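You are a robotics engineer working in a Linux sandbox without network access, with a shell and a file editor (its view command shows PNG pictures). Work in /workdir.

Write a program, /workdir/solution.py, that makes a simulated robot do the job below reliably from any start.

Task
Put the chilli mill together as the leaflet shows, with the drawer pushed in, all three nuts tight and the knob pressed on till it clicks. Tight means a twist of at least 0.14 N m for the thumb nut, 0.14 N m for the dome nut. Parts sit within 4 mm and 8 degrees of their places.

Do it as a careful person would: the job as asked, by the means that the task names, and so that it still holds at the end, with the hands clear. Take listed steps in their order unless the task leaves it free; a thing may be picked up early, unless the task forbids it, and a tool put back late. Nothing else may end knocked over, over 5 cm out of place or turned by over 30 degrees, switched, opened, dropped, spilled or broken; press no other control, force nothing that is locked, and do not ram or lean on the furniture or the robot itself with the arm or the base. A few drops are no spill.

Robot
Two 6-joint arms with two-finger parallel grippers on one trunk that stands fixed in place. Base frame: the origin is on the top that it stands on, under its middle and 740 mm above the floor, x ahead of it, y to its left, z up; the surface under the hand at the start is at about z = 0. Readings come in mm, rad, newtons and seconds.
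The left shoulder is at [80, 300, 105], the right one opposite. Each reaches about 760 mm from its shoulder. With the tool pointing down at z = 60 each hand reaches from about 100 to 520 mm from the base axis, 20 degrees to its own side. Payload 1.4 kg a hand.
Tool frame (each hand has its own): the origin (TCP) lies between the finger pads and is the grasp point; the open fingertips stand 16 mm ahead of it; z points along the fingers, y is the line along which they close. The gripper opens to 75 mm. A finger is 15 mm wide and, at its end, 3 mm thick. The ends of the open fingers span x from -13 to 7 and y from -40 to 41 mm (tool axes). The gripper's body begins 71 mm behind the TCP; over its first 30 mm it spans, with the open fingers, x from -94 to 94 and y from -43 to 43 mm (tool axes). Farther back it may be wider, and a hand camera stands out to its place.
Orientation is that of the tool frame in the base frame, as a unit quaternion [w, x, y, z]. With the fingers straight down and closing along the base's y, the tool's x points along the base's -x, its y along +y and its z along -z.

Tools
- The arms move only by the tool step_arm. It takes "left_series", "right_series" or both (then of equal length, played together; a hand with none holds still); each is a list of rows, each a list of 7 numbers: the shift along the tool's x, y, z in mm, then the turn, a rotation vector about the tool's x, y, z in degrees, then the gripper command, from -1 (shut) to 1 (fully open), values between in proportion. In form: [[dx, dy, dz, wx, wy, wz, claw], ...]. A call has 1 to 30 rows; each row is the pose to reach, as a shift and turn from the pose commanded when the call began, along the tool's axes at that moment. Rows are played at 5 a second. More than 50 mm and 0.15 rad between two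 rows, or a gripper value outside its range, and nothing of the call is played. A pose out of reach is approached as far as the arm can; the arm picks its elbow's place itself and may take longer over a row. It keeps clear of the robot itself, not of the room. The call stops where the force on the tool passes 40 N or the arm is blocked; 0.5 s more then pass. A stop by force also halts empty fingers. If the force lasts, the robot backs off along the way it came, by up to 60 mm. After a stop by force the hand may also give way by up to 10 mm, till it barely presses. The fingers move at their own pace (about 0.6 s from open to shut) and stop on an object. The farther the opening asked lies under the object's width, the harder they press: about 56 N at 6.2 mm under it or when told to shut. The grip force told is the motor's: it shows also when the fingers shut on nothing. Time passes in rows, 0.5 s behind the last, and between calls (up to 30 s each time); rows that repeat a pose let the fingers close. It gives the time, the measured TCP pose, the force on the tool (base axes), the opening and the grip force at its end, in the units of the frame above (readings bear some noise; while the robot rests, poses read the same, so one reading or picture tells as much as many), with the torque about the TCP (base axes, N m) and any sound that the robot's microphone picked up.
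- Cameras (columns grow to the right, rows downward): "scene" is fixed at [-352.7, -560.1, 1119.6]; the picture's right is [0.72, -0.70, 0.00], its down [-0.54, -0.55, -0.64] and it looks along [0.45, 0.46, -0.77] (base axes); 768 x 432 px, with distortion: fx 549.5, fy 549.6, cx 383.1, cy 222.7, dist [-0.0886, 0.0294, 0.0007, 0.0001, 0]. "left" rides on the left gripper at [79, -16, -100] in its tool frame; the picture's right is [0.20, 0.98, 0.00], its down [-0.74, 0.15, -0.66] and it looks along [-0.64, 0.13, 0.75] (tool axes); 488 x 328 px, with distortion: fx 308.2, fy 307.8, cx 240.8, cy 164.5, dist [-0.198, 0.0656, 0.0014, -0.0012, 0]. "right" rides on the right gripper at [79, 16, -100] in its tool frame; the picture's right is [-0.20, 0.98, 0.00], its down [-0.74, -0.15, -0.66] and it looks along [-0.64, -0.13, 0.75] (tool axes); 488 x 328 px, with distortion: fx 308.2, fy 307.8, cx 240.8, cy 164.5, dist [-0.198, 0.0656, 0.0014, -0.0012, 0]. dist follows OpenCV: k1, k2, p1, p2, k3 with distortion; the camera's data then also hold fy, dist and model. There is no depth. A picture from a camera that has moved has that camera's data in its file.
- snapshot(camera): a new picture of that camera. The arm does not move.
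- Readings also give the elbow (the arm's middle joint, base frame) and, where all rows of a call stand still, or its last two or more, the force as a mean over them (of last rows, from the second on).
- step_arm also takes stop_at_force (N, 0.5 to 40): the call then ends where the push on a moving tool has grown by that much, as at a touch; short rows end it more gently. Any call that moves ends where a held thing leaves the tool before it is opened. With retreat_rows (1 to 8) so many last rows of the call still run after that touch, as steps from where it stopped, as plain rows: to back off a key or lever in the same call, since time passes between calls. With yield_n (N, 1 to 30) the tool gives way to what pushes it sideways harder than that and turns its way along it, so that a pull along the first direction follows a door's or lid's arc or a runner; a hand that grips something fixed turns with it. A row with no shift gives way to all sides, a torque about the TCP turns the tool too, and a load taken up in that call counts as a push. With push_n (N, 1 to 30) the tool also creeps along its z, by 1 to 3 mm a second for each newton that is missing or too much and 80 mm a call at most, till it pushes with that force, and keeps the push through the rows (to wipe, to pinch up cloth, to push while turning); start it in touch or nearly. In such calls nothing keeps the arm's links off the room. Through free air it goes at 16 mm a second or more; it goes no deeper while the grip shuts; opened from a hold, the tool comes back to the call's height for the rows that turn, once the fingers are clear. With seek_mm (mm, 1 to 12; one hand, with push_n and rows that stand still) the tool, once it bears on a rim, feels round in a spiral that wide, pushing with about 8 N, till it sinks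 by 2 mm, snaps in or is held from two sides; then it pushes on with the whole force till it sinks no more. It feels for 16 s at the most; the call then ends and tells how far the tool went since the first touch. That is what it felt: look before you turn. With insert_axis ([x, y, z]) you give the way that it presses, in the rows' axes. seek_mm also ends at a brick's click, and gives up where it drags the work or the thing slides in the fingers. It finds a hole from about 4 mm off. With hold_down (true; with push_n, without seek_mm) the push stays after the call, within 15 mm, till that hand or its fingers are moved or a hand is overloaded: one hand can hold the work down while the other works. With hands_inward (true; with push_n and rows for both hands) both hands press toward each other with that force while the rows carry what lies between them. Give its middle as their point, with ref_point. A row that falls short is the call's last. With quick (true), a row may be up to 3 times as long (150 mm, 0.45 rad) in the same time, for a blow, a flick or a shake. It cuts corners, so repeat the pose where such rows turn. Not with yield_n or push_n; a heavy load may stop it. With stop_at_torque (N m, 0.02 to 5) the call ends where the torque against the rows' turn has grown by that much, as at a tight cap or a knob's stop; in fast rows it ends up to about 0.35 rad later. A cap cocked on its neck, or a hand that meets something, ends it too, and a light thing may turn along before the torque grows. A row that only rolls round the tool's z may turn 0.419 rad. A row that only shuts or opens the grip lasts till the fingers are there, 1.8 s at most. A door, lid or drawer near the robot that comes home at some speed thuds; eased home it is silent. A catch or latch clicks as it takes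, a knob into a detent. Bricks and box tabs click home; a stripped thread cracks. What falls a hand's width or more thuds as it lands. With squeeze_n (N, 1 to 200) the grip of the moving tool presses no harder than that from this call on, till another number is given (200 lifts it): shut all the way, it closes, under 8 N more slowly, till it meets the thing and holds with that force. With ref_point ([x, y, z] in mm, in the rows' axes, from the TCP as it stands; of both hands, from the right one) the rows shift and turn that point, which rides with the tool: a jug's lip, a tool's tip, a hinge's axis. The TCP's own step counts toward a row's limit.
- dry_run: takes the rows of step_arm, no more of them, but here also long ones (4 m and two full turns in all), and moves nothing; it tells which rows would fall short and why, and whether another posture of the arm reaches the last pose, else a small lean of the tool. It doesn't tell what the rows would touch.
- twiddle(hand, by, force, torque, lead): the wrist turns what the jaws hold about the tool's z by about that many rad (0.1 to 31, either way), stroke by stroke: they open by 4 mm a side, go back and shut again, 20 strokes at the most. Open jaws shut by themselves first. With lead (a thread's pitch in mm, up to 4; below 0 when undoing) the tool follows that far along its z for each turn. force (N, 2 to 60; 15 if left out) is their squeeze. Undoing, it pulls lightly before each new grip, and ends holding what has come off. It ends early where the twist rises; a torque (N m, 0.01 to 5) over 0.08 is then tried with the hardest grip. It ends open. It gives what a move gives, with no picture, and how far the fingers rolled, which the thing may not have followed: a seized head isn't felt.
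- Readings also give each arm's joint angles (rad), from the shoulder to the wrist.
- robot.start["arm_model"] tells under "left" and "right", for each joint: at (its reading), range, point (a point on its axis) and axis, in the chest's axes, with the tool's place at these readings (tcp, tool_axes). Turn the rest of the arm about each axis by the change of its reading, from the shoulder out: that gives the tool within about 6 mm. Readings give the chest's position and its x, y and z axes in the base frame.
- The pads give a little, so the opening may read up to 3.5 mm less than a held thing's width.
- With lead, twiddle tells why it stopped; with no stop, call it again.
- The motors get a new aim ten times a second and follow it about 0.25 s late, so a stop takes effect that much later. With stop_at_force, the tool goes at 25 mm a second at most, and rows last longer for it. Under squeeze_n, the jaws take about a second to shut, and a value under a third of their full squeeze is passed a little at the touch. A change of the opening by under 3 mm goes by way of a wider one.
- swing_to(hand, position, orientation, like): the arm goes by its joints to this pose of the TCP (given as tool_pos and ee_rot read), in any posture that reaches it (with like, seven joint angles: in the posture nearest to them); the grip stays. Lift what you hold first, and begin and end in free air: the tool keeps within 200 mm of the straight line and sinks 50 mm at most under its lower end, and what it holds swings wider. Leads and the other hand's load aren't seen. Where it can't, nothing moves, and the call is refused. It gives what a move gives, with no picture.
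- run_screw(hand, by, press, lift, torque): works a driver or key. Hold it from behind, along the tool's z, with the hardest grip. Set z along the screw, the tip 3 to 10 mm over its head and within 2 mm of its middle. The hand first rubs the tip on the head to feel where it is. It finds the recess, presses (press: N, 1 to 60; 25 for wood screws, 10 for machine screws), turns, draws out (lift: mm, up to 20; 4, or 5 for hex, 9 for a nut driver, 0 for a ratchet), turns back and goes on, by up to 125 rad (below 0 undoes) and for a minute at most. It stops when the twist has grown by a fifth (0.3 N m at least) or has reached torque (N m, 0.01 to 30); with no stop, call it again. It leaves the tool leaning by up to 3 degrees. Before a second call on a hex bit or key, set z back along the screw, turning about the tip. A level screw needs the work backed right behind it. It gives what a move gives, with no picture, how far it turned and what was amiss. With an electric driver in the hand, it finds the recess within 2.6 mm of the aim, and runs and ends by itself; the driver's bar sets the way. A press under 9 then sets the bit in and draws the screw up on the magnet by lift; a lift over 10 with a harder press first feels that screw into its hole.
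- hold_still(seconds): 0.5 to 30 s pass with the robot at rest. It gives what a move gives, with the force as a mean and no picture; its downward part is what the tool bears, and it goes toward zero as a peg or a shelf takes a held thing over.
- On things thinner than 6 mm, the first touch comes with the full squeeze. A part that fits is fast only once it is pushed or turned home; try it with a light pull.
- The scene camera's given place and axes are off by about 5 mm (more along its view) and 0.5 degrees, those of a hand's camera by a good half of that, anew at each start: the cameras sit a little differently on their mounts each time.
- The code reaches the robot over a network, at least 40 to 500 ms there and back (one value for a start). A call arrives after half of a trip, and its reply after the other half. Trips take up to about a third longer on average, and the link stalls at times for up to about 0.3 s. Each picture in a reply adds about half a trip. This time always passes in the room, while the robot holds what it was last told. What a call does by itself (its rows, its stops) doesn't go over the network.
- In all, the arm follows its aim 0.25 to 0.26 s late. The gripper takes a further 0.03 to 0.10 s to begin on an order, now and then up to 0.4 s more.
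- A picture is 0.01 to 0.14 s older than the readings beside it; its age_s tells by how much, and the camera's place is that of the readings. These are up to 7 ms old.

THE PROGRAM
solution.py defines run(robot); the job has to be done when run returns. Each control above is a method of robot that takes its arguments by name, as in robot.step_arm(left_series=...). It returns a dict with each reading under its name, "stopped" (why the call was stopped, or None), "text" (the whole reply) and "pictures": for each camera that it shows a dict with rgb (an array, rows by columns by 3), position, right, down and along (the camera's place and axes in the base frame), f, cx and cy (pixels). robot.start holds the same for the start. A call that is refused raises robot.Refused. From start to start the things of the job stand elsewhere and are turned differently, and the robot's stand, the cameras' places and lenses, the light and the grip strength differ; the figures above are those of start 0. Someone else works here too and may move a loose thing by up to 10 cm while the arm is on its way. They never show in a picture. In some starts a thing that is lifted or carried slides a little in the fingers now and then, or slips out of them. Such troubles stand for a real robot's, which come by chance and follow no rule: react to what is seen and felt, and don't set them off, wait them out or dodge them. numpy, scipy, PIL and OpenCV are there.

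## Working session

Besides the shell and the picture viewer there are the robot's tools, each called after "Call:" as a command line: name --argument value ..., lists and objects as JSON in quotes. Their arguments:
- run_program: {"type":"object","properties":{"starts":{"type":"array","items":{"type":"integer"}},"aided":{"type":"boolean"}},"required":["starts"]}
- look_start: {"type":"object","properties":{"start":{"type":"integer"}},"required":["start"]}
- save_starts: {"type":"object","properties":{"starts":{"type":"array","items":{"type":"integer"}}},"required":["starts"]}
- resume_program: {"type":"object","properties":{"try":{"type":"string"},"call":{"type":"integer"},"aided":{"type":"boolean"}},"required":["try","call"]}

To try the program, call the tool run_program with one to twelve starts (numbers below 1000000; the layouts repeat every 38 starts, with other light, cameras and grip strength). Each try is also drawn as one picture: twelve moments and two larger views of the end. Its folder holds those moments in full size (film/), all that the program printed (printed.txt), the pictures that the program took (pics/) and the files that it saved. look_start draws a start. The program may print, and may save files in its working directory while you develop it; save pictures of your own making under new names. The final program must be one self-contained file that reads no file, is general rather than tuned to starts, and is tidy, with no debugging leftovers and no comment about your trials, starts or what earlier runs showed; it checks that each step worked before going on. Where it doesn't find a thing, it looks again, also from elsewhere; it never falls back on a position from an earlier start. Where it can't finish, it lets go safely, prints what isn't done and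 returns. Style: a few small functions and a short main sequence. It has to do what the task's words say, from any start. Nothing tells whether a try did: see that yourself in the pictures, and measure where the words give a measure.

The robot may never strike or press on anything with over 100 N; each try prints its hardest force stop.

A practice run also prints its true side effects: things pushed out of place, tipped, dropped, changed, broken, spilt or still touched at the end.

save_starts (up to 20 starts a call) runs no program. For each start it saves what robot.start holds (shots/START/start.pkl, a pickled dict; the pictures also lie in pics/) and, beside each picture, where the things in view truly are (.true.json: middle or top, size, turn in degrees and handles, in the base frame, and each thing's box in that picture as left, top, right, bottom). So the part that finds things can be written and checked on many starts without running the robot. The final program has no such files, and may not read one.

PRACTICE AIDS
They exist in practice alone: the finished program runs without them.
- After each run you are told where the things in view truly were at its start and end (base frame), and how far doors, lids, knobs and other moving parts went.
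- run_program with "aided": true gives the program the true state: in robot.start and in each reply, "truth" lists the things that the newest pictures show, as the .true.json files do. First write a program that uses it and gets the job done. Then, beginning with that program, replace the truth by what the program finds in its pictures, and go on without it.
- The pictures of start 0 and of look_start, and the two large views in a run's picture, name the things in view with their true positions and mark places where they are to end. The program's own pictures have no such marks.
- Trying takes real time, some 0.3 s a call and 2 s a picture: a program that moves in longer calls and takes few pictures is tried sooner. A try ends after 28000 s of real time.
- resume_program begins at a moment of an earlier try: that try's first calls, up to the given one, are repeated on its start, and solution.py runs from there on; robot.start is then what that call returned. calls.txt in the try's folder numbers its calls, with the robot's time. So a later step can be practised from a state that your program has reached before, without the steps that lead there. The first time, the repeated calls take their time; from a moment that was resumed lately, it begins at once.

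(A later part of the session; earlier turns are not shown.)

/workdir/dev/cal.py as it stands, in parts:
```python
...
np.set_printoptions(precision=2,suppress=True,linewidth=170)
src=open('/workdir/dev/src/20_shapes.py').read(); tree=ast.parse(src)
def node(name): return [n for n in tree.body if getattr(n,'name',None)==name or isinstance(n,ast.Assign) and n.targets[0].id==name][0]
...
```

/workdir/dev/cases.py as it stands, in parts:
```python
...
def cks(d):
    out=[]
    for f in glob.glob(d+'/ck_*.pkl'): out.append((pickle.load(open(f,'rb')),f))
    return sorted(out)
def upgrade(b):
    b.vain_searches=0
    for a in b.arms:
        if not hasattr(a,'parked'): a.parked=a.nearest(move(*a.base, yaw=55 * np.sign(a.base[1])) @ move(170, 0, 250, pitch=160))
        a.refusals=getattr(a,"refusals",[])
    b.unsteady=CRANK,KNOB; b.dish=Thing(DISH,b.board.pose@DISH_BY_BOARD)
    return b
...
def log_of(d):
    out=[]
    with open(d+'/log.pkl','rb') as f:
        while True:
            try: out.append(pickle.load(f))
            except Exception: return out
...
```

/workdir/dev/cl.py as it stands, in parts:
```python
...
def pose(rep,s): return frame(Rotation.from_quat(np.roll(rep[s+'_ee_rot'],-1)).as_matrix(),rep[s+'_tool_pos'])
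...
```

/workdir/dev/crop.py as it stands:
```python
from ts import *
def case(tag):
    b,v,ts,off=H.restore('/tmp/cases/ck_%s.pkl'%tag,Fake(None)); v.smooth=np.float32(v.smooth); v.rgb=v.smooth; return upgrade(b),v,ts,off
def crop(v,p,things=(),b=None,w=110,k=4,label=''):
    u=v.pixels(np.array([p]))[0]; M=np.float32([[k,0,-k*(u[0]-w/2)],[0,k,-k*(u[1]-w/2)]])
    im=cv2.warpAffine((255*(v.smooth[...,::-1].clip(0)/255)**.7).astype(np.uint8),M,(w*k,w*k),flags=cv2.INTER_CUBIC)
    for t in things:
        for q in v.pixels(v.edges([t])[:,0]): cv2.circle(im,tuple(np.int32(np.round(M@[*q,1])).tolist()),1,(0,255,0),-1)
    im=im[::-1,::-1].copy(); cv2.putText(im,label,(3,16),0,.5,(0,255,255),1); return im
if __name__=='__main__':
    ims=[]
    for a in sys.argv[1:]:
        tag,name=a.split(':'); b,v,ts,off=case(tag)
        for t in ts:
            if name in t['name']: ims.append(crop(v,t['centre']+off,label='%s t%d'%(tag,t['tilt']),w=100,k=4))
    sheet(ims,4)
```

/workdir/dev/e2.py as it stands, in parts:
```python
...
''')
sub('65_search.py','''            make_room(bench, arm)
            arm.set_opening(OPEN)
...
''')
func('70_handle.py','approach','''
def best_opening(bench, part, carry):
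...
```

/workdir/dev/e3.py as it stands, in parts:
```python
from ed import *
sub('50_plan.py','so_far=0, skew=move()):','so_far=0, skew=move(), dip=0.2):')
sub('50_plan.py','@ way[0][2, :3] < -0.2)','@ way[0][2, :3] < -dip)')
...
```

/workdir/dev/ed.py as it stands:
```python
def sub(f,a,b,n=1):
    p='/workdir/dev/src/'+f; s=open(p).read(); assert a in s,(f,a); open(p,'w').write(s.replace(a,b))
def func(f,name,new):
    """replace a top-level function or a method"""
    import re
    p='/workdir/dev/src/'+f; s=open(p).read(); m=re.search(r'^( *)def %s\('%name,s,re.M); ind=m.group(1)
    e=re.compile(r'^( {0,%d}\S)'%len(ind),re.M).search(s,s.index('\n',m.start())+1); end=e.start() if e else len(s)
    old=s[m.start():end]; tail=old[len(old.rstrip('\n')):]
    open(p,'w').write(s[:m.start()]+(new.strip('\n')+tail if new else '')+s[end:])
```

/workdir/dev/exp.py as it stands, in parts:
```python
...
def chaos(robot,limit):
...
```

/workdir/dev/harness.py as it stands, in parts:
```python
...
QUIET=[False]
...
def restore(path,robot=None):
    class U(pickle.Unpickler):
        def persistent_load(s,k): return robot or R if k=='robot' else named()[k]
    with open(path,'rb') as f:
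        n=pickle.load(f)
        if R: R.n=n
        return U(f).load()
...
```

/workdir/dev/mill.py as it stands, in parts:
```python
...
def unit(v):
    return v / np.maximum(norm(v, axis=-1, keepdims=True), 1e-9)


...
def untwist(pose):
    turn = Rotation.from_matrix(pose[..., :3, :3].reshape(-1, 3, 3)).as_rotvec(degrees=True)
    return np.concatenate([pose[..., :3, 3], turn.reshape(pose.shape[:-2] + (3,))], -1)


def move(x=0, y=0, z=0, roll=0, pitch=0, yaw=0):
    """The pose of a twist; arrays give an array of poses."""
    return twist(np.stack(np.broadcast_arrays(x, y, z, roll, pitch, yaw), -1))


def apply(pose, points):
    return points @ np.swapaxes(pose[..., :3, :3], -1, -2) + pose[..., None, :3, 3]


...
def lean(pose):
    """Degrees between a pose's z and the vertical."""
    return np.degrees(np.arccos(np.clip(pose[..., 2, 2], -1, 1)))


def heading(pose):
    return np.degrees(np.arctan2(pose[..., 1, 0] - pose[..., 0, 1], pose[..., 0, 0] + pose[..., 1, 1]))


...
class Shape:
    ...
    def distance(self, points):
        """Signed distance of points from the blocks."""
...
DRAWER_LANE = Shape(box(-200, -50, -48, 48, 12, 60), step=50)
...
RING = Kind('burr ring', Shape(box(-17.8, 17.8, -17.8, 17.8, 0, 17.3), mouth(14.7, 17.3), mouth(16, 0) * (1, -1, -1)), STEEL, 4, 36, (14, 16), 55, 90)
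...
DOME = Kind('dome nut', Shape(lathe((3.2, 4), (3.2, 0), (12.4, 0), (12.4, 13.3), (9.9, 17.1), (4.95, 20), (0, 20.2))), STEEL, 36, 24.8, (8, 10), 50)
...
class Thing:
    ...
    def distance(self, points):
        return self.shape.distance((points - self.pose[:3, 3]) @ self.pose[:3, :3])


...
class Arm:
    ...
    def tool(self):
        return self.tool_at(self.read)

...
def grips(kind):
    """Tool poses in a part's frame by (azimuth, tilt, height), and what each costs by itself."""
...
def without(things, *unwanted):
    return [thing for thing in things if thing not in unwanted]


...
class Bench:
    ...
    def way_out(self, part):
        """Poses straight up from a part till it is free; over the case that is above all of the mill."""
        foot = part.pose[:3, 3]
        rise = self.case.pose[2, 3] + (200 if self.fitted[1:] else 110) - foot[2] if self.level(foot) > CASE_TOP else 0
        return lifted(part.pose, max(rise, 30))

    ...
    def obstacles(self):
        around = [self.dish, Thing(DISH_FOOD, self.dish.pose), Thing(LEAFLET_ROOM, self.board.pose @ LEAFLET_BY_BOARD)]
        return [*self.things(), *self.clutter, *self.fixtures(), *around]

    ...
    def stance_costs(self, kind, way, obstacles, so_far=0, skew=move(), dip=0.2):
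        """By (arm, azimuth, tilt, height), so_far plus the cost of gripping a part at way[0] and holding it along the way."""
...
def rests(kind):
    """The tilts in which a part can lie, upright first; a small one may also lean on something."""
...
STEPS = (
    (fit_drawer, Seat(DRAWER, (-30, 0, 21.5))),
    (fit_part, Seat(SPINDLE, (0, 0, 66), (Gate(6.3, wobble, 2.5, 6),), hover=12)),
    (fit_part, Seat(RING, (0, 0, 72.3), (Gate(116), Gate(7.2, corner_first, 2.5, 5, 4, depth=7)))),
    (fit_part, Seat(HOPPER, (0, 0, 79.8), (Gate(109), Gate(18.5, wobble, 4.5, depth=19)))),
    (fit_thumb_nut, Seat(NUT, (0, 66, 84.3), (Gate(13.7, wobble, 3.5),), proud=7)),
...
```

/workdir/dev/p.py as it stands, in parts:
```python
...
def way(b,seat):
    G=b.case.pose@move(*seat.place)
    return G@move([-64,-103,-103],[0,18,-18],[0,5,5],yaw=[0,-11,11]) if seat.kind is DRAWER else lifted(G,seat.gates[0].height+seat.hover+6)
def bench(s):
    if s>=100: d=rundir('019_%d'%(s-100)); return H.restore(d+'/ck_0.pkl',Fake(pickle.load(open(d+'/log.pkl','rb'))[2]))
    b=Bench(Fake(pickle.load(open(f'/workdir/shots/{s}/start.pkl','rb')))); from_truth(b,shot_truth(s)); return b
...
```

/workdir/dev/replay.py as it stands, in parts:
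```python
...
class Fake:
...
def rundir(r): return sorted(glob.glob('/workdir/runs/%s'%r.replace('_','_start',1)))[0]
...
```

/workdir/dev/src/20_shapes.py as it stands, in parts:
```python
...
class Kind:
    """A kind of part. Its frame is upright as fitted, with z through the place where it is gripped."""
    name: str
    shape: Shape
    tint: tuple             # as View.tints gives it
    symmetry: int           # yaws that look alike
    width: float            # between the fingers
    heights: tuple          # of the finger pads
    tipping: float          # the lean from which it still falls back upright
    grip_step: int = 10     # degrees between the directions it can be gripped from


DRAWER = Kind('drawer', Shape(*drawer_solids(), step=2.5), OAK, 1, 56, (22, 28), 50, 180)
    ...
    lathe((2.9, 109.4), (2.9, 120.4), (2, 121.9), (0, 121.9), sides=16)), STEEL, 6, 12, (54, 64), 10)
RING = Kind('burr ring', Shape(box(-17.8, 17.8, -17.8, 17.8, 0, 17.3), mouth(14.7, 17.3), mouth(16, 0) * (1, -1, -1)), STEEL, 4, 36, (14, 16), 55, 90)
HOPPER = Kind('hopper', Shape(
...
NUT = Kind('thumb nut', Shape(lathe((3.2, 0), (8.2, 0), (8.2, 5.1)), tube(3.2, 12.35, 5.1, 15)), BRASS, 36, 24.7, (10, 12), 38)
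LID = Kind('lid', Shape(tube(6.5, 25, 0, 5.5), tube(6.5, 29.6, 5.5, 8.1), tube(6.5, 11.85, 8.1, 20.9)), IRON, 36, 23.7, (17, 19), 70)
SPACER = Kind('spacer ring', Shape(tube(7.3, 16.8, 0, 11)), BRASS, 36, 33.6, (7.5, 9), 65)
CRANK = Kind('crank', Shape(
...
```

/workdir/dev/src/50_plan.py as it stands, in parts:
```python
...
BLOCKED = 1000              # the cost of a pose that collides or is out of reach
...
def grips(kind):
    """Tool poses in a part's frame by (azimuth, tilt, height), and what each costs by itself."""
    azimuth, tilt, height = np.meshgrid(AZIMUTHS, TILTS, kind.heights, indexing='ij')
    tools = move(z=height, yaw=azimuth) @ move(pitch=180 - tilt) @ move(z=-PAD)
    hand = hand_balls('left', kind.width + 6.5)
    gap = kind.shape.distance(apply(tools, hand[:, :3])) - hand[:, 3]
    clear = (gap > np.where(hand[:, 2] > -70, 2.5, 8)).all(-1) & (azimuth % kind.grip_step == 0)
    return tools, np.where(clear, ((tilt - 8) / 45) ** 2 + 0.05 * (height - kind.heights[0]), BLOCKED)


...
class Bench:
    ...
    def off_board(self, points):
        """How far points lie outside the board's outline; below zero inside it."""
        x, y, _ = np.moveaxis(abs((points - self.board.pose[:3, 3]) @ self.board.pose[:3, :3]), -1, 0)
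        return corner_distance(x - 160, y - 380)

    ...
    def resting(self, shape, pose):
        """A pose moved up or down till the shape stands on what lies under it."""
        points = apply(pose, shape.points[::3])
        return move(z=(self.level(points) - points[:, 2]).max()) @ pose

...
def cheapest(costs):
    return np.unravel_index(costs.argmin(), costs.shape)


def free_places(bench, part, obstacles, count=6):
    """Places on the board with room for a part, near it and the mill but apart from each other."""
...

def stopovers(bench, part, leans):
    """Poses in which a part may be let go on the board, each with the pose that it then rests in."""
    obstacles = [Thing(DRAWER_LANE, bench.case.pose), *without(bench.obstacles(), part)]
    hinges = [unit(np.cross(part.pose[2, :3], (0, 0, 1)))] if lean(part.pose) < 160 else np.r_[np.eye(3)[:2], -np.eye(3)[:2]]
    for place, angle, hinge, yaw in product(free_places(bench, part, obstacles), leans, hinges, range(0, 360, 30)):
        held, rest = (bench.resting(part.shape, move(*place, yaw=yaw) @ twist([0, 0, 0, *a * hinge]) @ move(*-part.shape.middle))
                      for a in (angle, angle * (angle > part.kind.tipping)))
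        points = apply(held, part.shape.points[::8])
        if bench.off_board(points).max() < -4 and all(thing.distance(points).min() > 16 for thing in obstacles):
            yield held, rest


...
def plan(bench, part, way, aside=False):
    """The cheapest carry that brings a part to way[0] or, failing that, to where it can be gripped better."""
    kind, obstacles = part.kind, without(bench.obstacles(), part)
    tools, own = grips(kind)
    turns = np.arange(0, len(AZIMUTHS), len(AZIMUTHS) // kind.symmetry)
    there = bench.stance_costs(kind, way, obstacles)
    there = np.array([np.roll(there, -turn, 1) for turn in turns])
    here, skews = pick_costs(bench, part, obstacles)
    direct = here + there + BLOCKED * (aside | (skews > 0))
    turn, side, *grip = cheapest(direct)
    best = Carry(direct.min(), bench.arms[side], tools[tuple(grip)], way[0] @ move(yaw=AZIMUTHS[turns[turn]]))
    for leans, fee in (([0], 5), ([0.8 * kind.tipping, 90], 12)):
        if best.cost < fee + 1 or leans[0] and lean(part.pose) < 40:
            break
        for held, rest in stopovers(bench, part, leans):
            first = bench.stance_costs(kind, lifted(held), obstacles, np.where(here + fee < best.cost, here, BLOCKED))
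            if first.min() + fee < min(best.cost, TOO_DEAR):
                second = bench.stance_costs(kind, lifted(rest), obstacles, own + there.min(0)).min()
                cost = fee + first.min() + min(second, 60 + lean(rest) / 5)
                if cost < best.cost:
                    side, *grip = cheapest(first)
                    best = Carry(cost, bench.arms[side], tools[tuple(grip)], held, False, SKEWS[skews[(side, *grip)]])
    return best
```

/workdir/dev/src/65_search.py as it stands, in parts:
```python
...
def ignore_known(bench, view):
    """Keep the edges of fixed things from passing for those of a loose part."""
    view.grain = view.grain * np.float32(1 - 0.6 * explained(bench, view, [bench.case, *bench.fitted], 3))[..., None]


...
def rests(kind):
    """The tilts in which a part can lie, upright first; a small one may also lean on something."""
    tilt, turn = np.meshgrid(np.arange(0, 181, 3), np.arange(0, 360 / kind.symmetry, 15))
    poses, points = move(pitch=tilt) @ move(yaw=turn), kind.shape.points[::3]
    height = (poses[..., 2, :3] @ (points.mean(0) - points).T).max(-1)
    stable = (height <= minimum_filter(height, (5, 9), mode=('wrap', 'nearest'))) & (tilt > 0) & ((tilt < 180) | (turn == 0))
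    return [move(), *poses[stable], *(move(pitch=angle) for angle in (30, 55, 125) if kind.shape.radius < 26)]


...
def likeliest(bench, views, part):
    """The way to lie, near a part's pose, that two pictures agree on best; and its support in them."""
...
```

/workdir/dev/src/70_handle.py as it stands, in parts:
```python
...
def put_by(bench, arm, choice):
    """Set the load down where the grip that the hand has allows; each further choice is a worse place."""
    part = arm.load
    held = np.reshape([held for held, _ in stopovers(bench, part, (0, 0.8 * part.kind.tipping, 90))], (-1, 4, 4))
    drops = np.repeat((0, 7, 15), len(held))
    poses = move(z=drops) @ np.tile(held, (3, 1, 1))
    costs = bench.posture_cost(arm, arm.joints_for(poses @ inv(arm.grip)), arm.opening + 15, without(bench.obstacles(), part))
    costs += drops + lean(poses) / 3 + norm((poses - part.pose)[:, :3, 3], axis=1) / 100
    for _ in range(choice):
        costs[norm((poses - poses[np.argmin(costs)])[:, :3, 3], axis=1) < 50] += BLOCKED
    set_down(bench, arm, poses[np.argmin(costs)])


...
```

```bash
cd /workdir/dev; cat /tmp/p1.txt | tail -n 2; cat > r3.py <<'E'
from cases import *
from p import way
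d=rundir('022_107'); L=log_of(d); f=cks(d)[-1][1]
b=upgrade(H.restore(f,Fake(L[0][2]))); seat=[s for _,s in STEPS if s.kind is DOME][0]
p=[p for p in b.loose if p.kind is DOME][0]; p.failed=[]
print(p.pose[:3,2],(inv(b.board.pose)@move(*p.middle))[:3,3],b.board.pose[:3,3])
ob=without(b.obstacles(),p)
for name,o in (('all',ob),('no leaflet',[t for t in ob if t.shape is not LEAFLET_ROOM])):
    tools,own=grips(DOME)
    print(name,[round(float(b.stance_costs(DOME,b.way_out(p),o,own,s).min())) for s in SKEWS])
for dz in (2,4,8):
    q=Thing(p.shape,move(z=dz)@p.pose,DOME); print(dz,[round(float(b.stance_costs(DOME,b.way_out(q),ob,own,s).min())) for s in SKEWS])
E
python r3.py
```

```text
13 16s bur r3/45 | cra r6/7s0>0 l0/30 | dom r9/0s12>0 l0/30
22 12s thu r18/82s0>90 r1/52 | cra l6/22s0>0 l0/30 | -
[-0.12 -0.85 -0.52] [172.02  93.41  11.67] [346.71   9.36   0.1 ]
all [1000, 1000, 1000, 1000, 1000, 8, 14]
no leaflet [1000, 14, 12, 1000, 11, 8, 11]
2 [1000, 1000, 1000, 1000, 1000, 6, 9]
4 [1000, 1000, 1000, 6, 7, 6, 6]
8 [6, 5, 5, 4, 4, 4, 4]
```

```bash
cd /workdir/dev; cat > /tmp/e.py <<'E'
import sys; sys.path.insert(0,'/workdir/dev')
from ed import *
f='50_plan.py'
func(f,'stopovers','''
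def stopovers(bench, part, leans, tools):
    """Poses in which a part may be let go on the board, each with the pose that it then rests in.

    The part leans about the line along which one of the tools closes.
    """
    obstacles = [Thing(DRAWER_LANE, bench.case.pose), *without(bench.obstacles(), part)]
    tilts = {tuple(np.round(sign * angle * unit(tool[:3, 1] * (1, 1, 0)))) for tool in tools for angle in leans for sign in (1, -1)}
    for place, tilt, yaw in product(free_places(bench, part, obstacles), sorted(tilts), range(0, 360, 30)):
        held, rest = (bench.resting(part.shape, move(*place, yaw=yaw) @ turn @ move(*-part.shape.middle))
                      for turn in (move(0, 0, 0, *tilt), move(0, 0, 0, *tilt) if norm(tilt) > part.kind.tipping else move()))
        points = apply(held, part.shape.points[::8])
        if bench.off_board(points).max() < -4 and all(thing.distance(points).min() > 16 for thing in obstacles):
            yield held, rest
''')
sub(f,"""    for leans, fee in (([0], 5), ([0.8 * kind.tipping, 90], 12)):
        if best.cost < fee + 1 or leans[0] and lean(part.pose) < 40:
            break
        for held, rest in stopovers(bench, part, leans):
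""","""    for leans, fee in (([0], 5), ([0.8 * kind.tipping, 90], 12), ([135, 180], 60)):
        if best.cost < fee + 1 or here.min() >= BLOCKED or leans[0] and lean(part.pose) < 40 and best.cost < BLOCKED:
            break
        for held, rest in stopovers(bench, part, leans, [tools[cheapest(costs)] for costs in here if costs.min() < BLOCKED]):
""")
f='70_handle.py'
sub(f,"stopovers(bench, part, (0, 0.8 * part.kind.tipping, 90))]","stopovers(bench, part, (0, 0.8 * part.kind.tipping, 90, 135), [inv(arm.grip)])]")
E
python /tmp/e.py; python build.py; python lint.py; cat > r3.py <<'E'
from cases import *
from p import way
import time
for r,ck,kind in (('022_66',-1,RING),('022_107',-1,DOME)):
    d=rundir(r); L=log_of(d); f=cks(d)[ck][1] if ck==-1 else d+'/ck_%s.pkl'%ck
    b=upgrade(H.restore(f,Fake(L[0][2]))); seat=[s for _,s in STEPS if s.kind is kind][0]
    for p in b.loose:
        if p.kind is kind:
            p.failed=[]; t=time.time(); c=plan(b,p,way(b,seat)); print(r,(inv(b.board.pose)@p.pose)[:3,3],lean(p.pose),c.cost,c.final,c.arm.side,lean(c.goal),lean(c.skew),time.time()-t)
E
export OPENBLAS_NUM_THREADS=1; python r3.py
cat > r4.py <<'E'
"""plan from every rest of every kind at random places"""
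from p import *
rng=np.random.default_rng(int(sys.argv[1]))
for s in map(int,sys.argv[2:]):
  for f,seat in STEPS[:5]+STEPS[6:]:
    b=bench(s); kind=seat.kind; out=[]; t=time.time()
    b.loose=[q for q in b.loose if q.kind is not kind]
    for tilt in rests(kind)[1:]:
        if abs(lean(tilt)-30)<1 or abs(lean(tilt)-55)<1 or abs(lean(tilt)-125)<1: continue
        for _ in range(50):
            pose=b.resting(kind.shape,b.board.pose@move(rng.uniform(-150,150),rng.uniform(-370,370),yaw=rng.uniform(0,360))@tilt@move(*-kind.shape.middle)); pts=apply(pose,kind.shape.points)
            if all(o.distance(pts).min()>8 for o in b.obstacles()): break
        p=Thing(kind.shape,pose,kind); b.loose.append(p); txt='%d:'%lean(pose)
        for k in range(4):
            c=plan(b,p,way(b,seat)); txt+=' %s%.0f'%(c.arm.side[0],c.cost)
            if c.final or c.cost>=BLOCKED: break
            txt+='>%d'%lean(c.goal); p.pose=c.goal if lean(c.goal)>kind.tipping else b.resting(p.shape,move(*c.goal[:3,3],yaw=heading(c.goal)))
        out.append(txt); b.loose.remove(p)
    print(s,kind.name,'%.0fs'%(time.time()-t),' | '.join(out),flush=True)
E
(timeout 500 python r4.py 1 2 > /tmp/p1.txt 2>&1 &); timeout 500 python r4.py 2 8; sleep 20; cat /tmp/p1.txt
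```

```text
undefined set()
unused ['run', 'run']
2069 lines; longest 152
022_66 [163.29 129.77  11.26] 18.144391181370143 20.912297396895447 False left 0.0 36.00000000000001 1.6577799320220947
022_107 [173.26 101.97  16.89] 121.11192701291205 33.05814409557883 False left 90.13878188659973 36.00000000000001 4.268841981887817
8 drawer 31s 89: r8>0 r0 | 177: l102>89 l102>89 l102>89 l102>89 | 89: l18>0 l0 | 111: l18>39 l0 | 72: l5>0 l0 | 111: l17>39 l0 | 89: r18>0 l0
8 spindle 1s 96: l1
8 burr ring 3s 89: r18>43 l1 | 180: l1001
8 hopper 11s 180: l23>90 r1 | 89: r16>32 l0
8 thumb nut 5s 50: l0 | 89: l1 | 180: r28>90 r1
8 lid 0s 179: l1000
8 spacer ring 1s 89: r2 | 180: l1000
8 crank 23s 89: l36>90 l1 | 117: l29>35 l0 | 89: r27>90 l0 | 117: r30>90 l2 | 171: l160>134 l22>89 r2 | 153: l31>90 l1
8 dome nut 7s 92: r2 | 180: r22>90 l1
8 knob 8s 81: l1 | 179: l22>89 r1
2 drawer 32s 89: l102>89 l102>89 l102>89 l102>89 | 177: l101>89 l15>39 l0 | 89: l17>0 l0 | 111: r16>39 r0 | 72: l7>0 l0 | 111: r17>39 r1 | 89: l18>0 l0
2 spindle 1s 96: l2
2 burr ring 1s 89: r6 | 180: l1001
2 hopper 7s 180: r22>89 l1 | 89: r1
2 thumb nut 19s 50: l0 | 89: l2 | 180: r162>135 r19>90 r1
2 lid 0s 179: l1000
2 spacer ring 1s 89: r6 | 179: l1000
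2 crank 21s 89: l1000 | 117: l36>90 l1 | 89: l1000 | 117: l29>90 l0 | 171: r84>135 l3 | 153: r29>90 r1
2 dome nut 6s 92: l1 | 180: l24>89 l2
2 knob 7s 81: l1 | 180: r23>90 r1
```

```bash
cd /workdir/dev; cat > /tmp/e.py <<'E'
import sys; sys.path.insert(0,'/workdir/dev')
from ed import *
sub('20_shapes.py',"STEEL, 4, 36, (14, 16), 55, 90)","STEEL, 4, 36, (14, 16, 5), 55, 90)")
sub('20_shapes.py',"BRASS, 36, 33.6, (7.5, 9), 65)","BRASS, 36, 33.6, (7.5, 9), 65, reversible=True)")
sub('20_shapes.py',"gripped from\n","gripped from\n    reversible: bool = False\n")
sub('50_plan.py',"0.05 * (height - kind.heights[0])","0.05 * abs(height - kind.heights[0])")
sub('65_search.py',"""    return [move(), *poses[stable], *(move(pitch=angle) for angle in (30, 55, 125) if kind.shape.radius < 26)]
""","""    tilts = [move(), *poses[stable], *(move(pitch=angle) for angle in (30, 55, 125) if kind.shape.radius < 26)]
    return [tilt for tilt in tilts if lean(tilt) < 95 or not kind.reversible]
""")
E
python /tmp/e.py; python build.py; python lint.py; cp -r src src_023; cat > ../solution.py <<'E'
import sys; sys.path.insert(0,'/workdir/dev')
from exp import *
def run(robot): chaos(robot,limit=1300)
E
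cat > fk.py <<'E'
"""smoke test of scrutinise/likeliest on stored views"""
from crop import *
b,v,ts,off=case('020_62_409'); b2,v2,ts2,_=case('020_62_416'); print(ts,ts2)
c=[t for t in ts if t['tilt']>80][0]['centre']+off; b.loose=[p for p in b.loose if p.distance(c)>5]
p=Thing(NUT.shape,b.resting(NUT.shape,move(*c)),NUT); H.QUIET[0]=True
for x in (v,v2): ignore_known(b,x)
pose,s=likeliest(b,[v,v2],p); print(untwist(pose),lean(pose),s)
E
python fk.py; python -c "
import exp"
```

```text
undefined set()
unused ['run', 'run']
2071 lines; longest 153
[{'name': 'thumb nut', 'centre': [218.0, -101.0, 22.0], 'size': [25.0, 25.0, 15.0], 'yaw': 90.0, 'tilt': 90, 'foot_top_z': [5.0, 38.0]}] [{'name': 'thumb nut', 'centre': [218.0, -101.0, 22.0], 'size': [25.0, 25.0, 15.0], 'yaw': 90.0, 'tilt': 90, 'foot_top_z': [5.0, 38.0]}]
[ 226.45  -89.88   21.03 -126.      0.25  128.17] 89.02040896288595 0.5438543800223494
```

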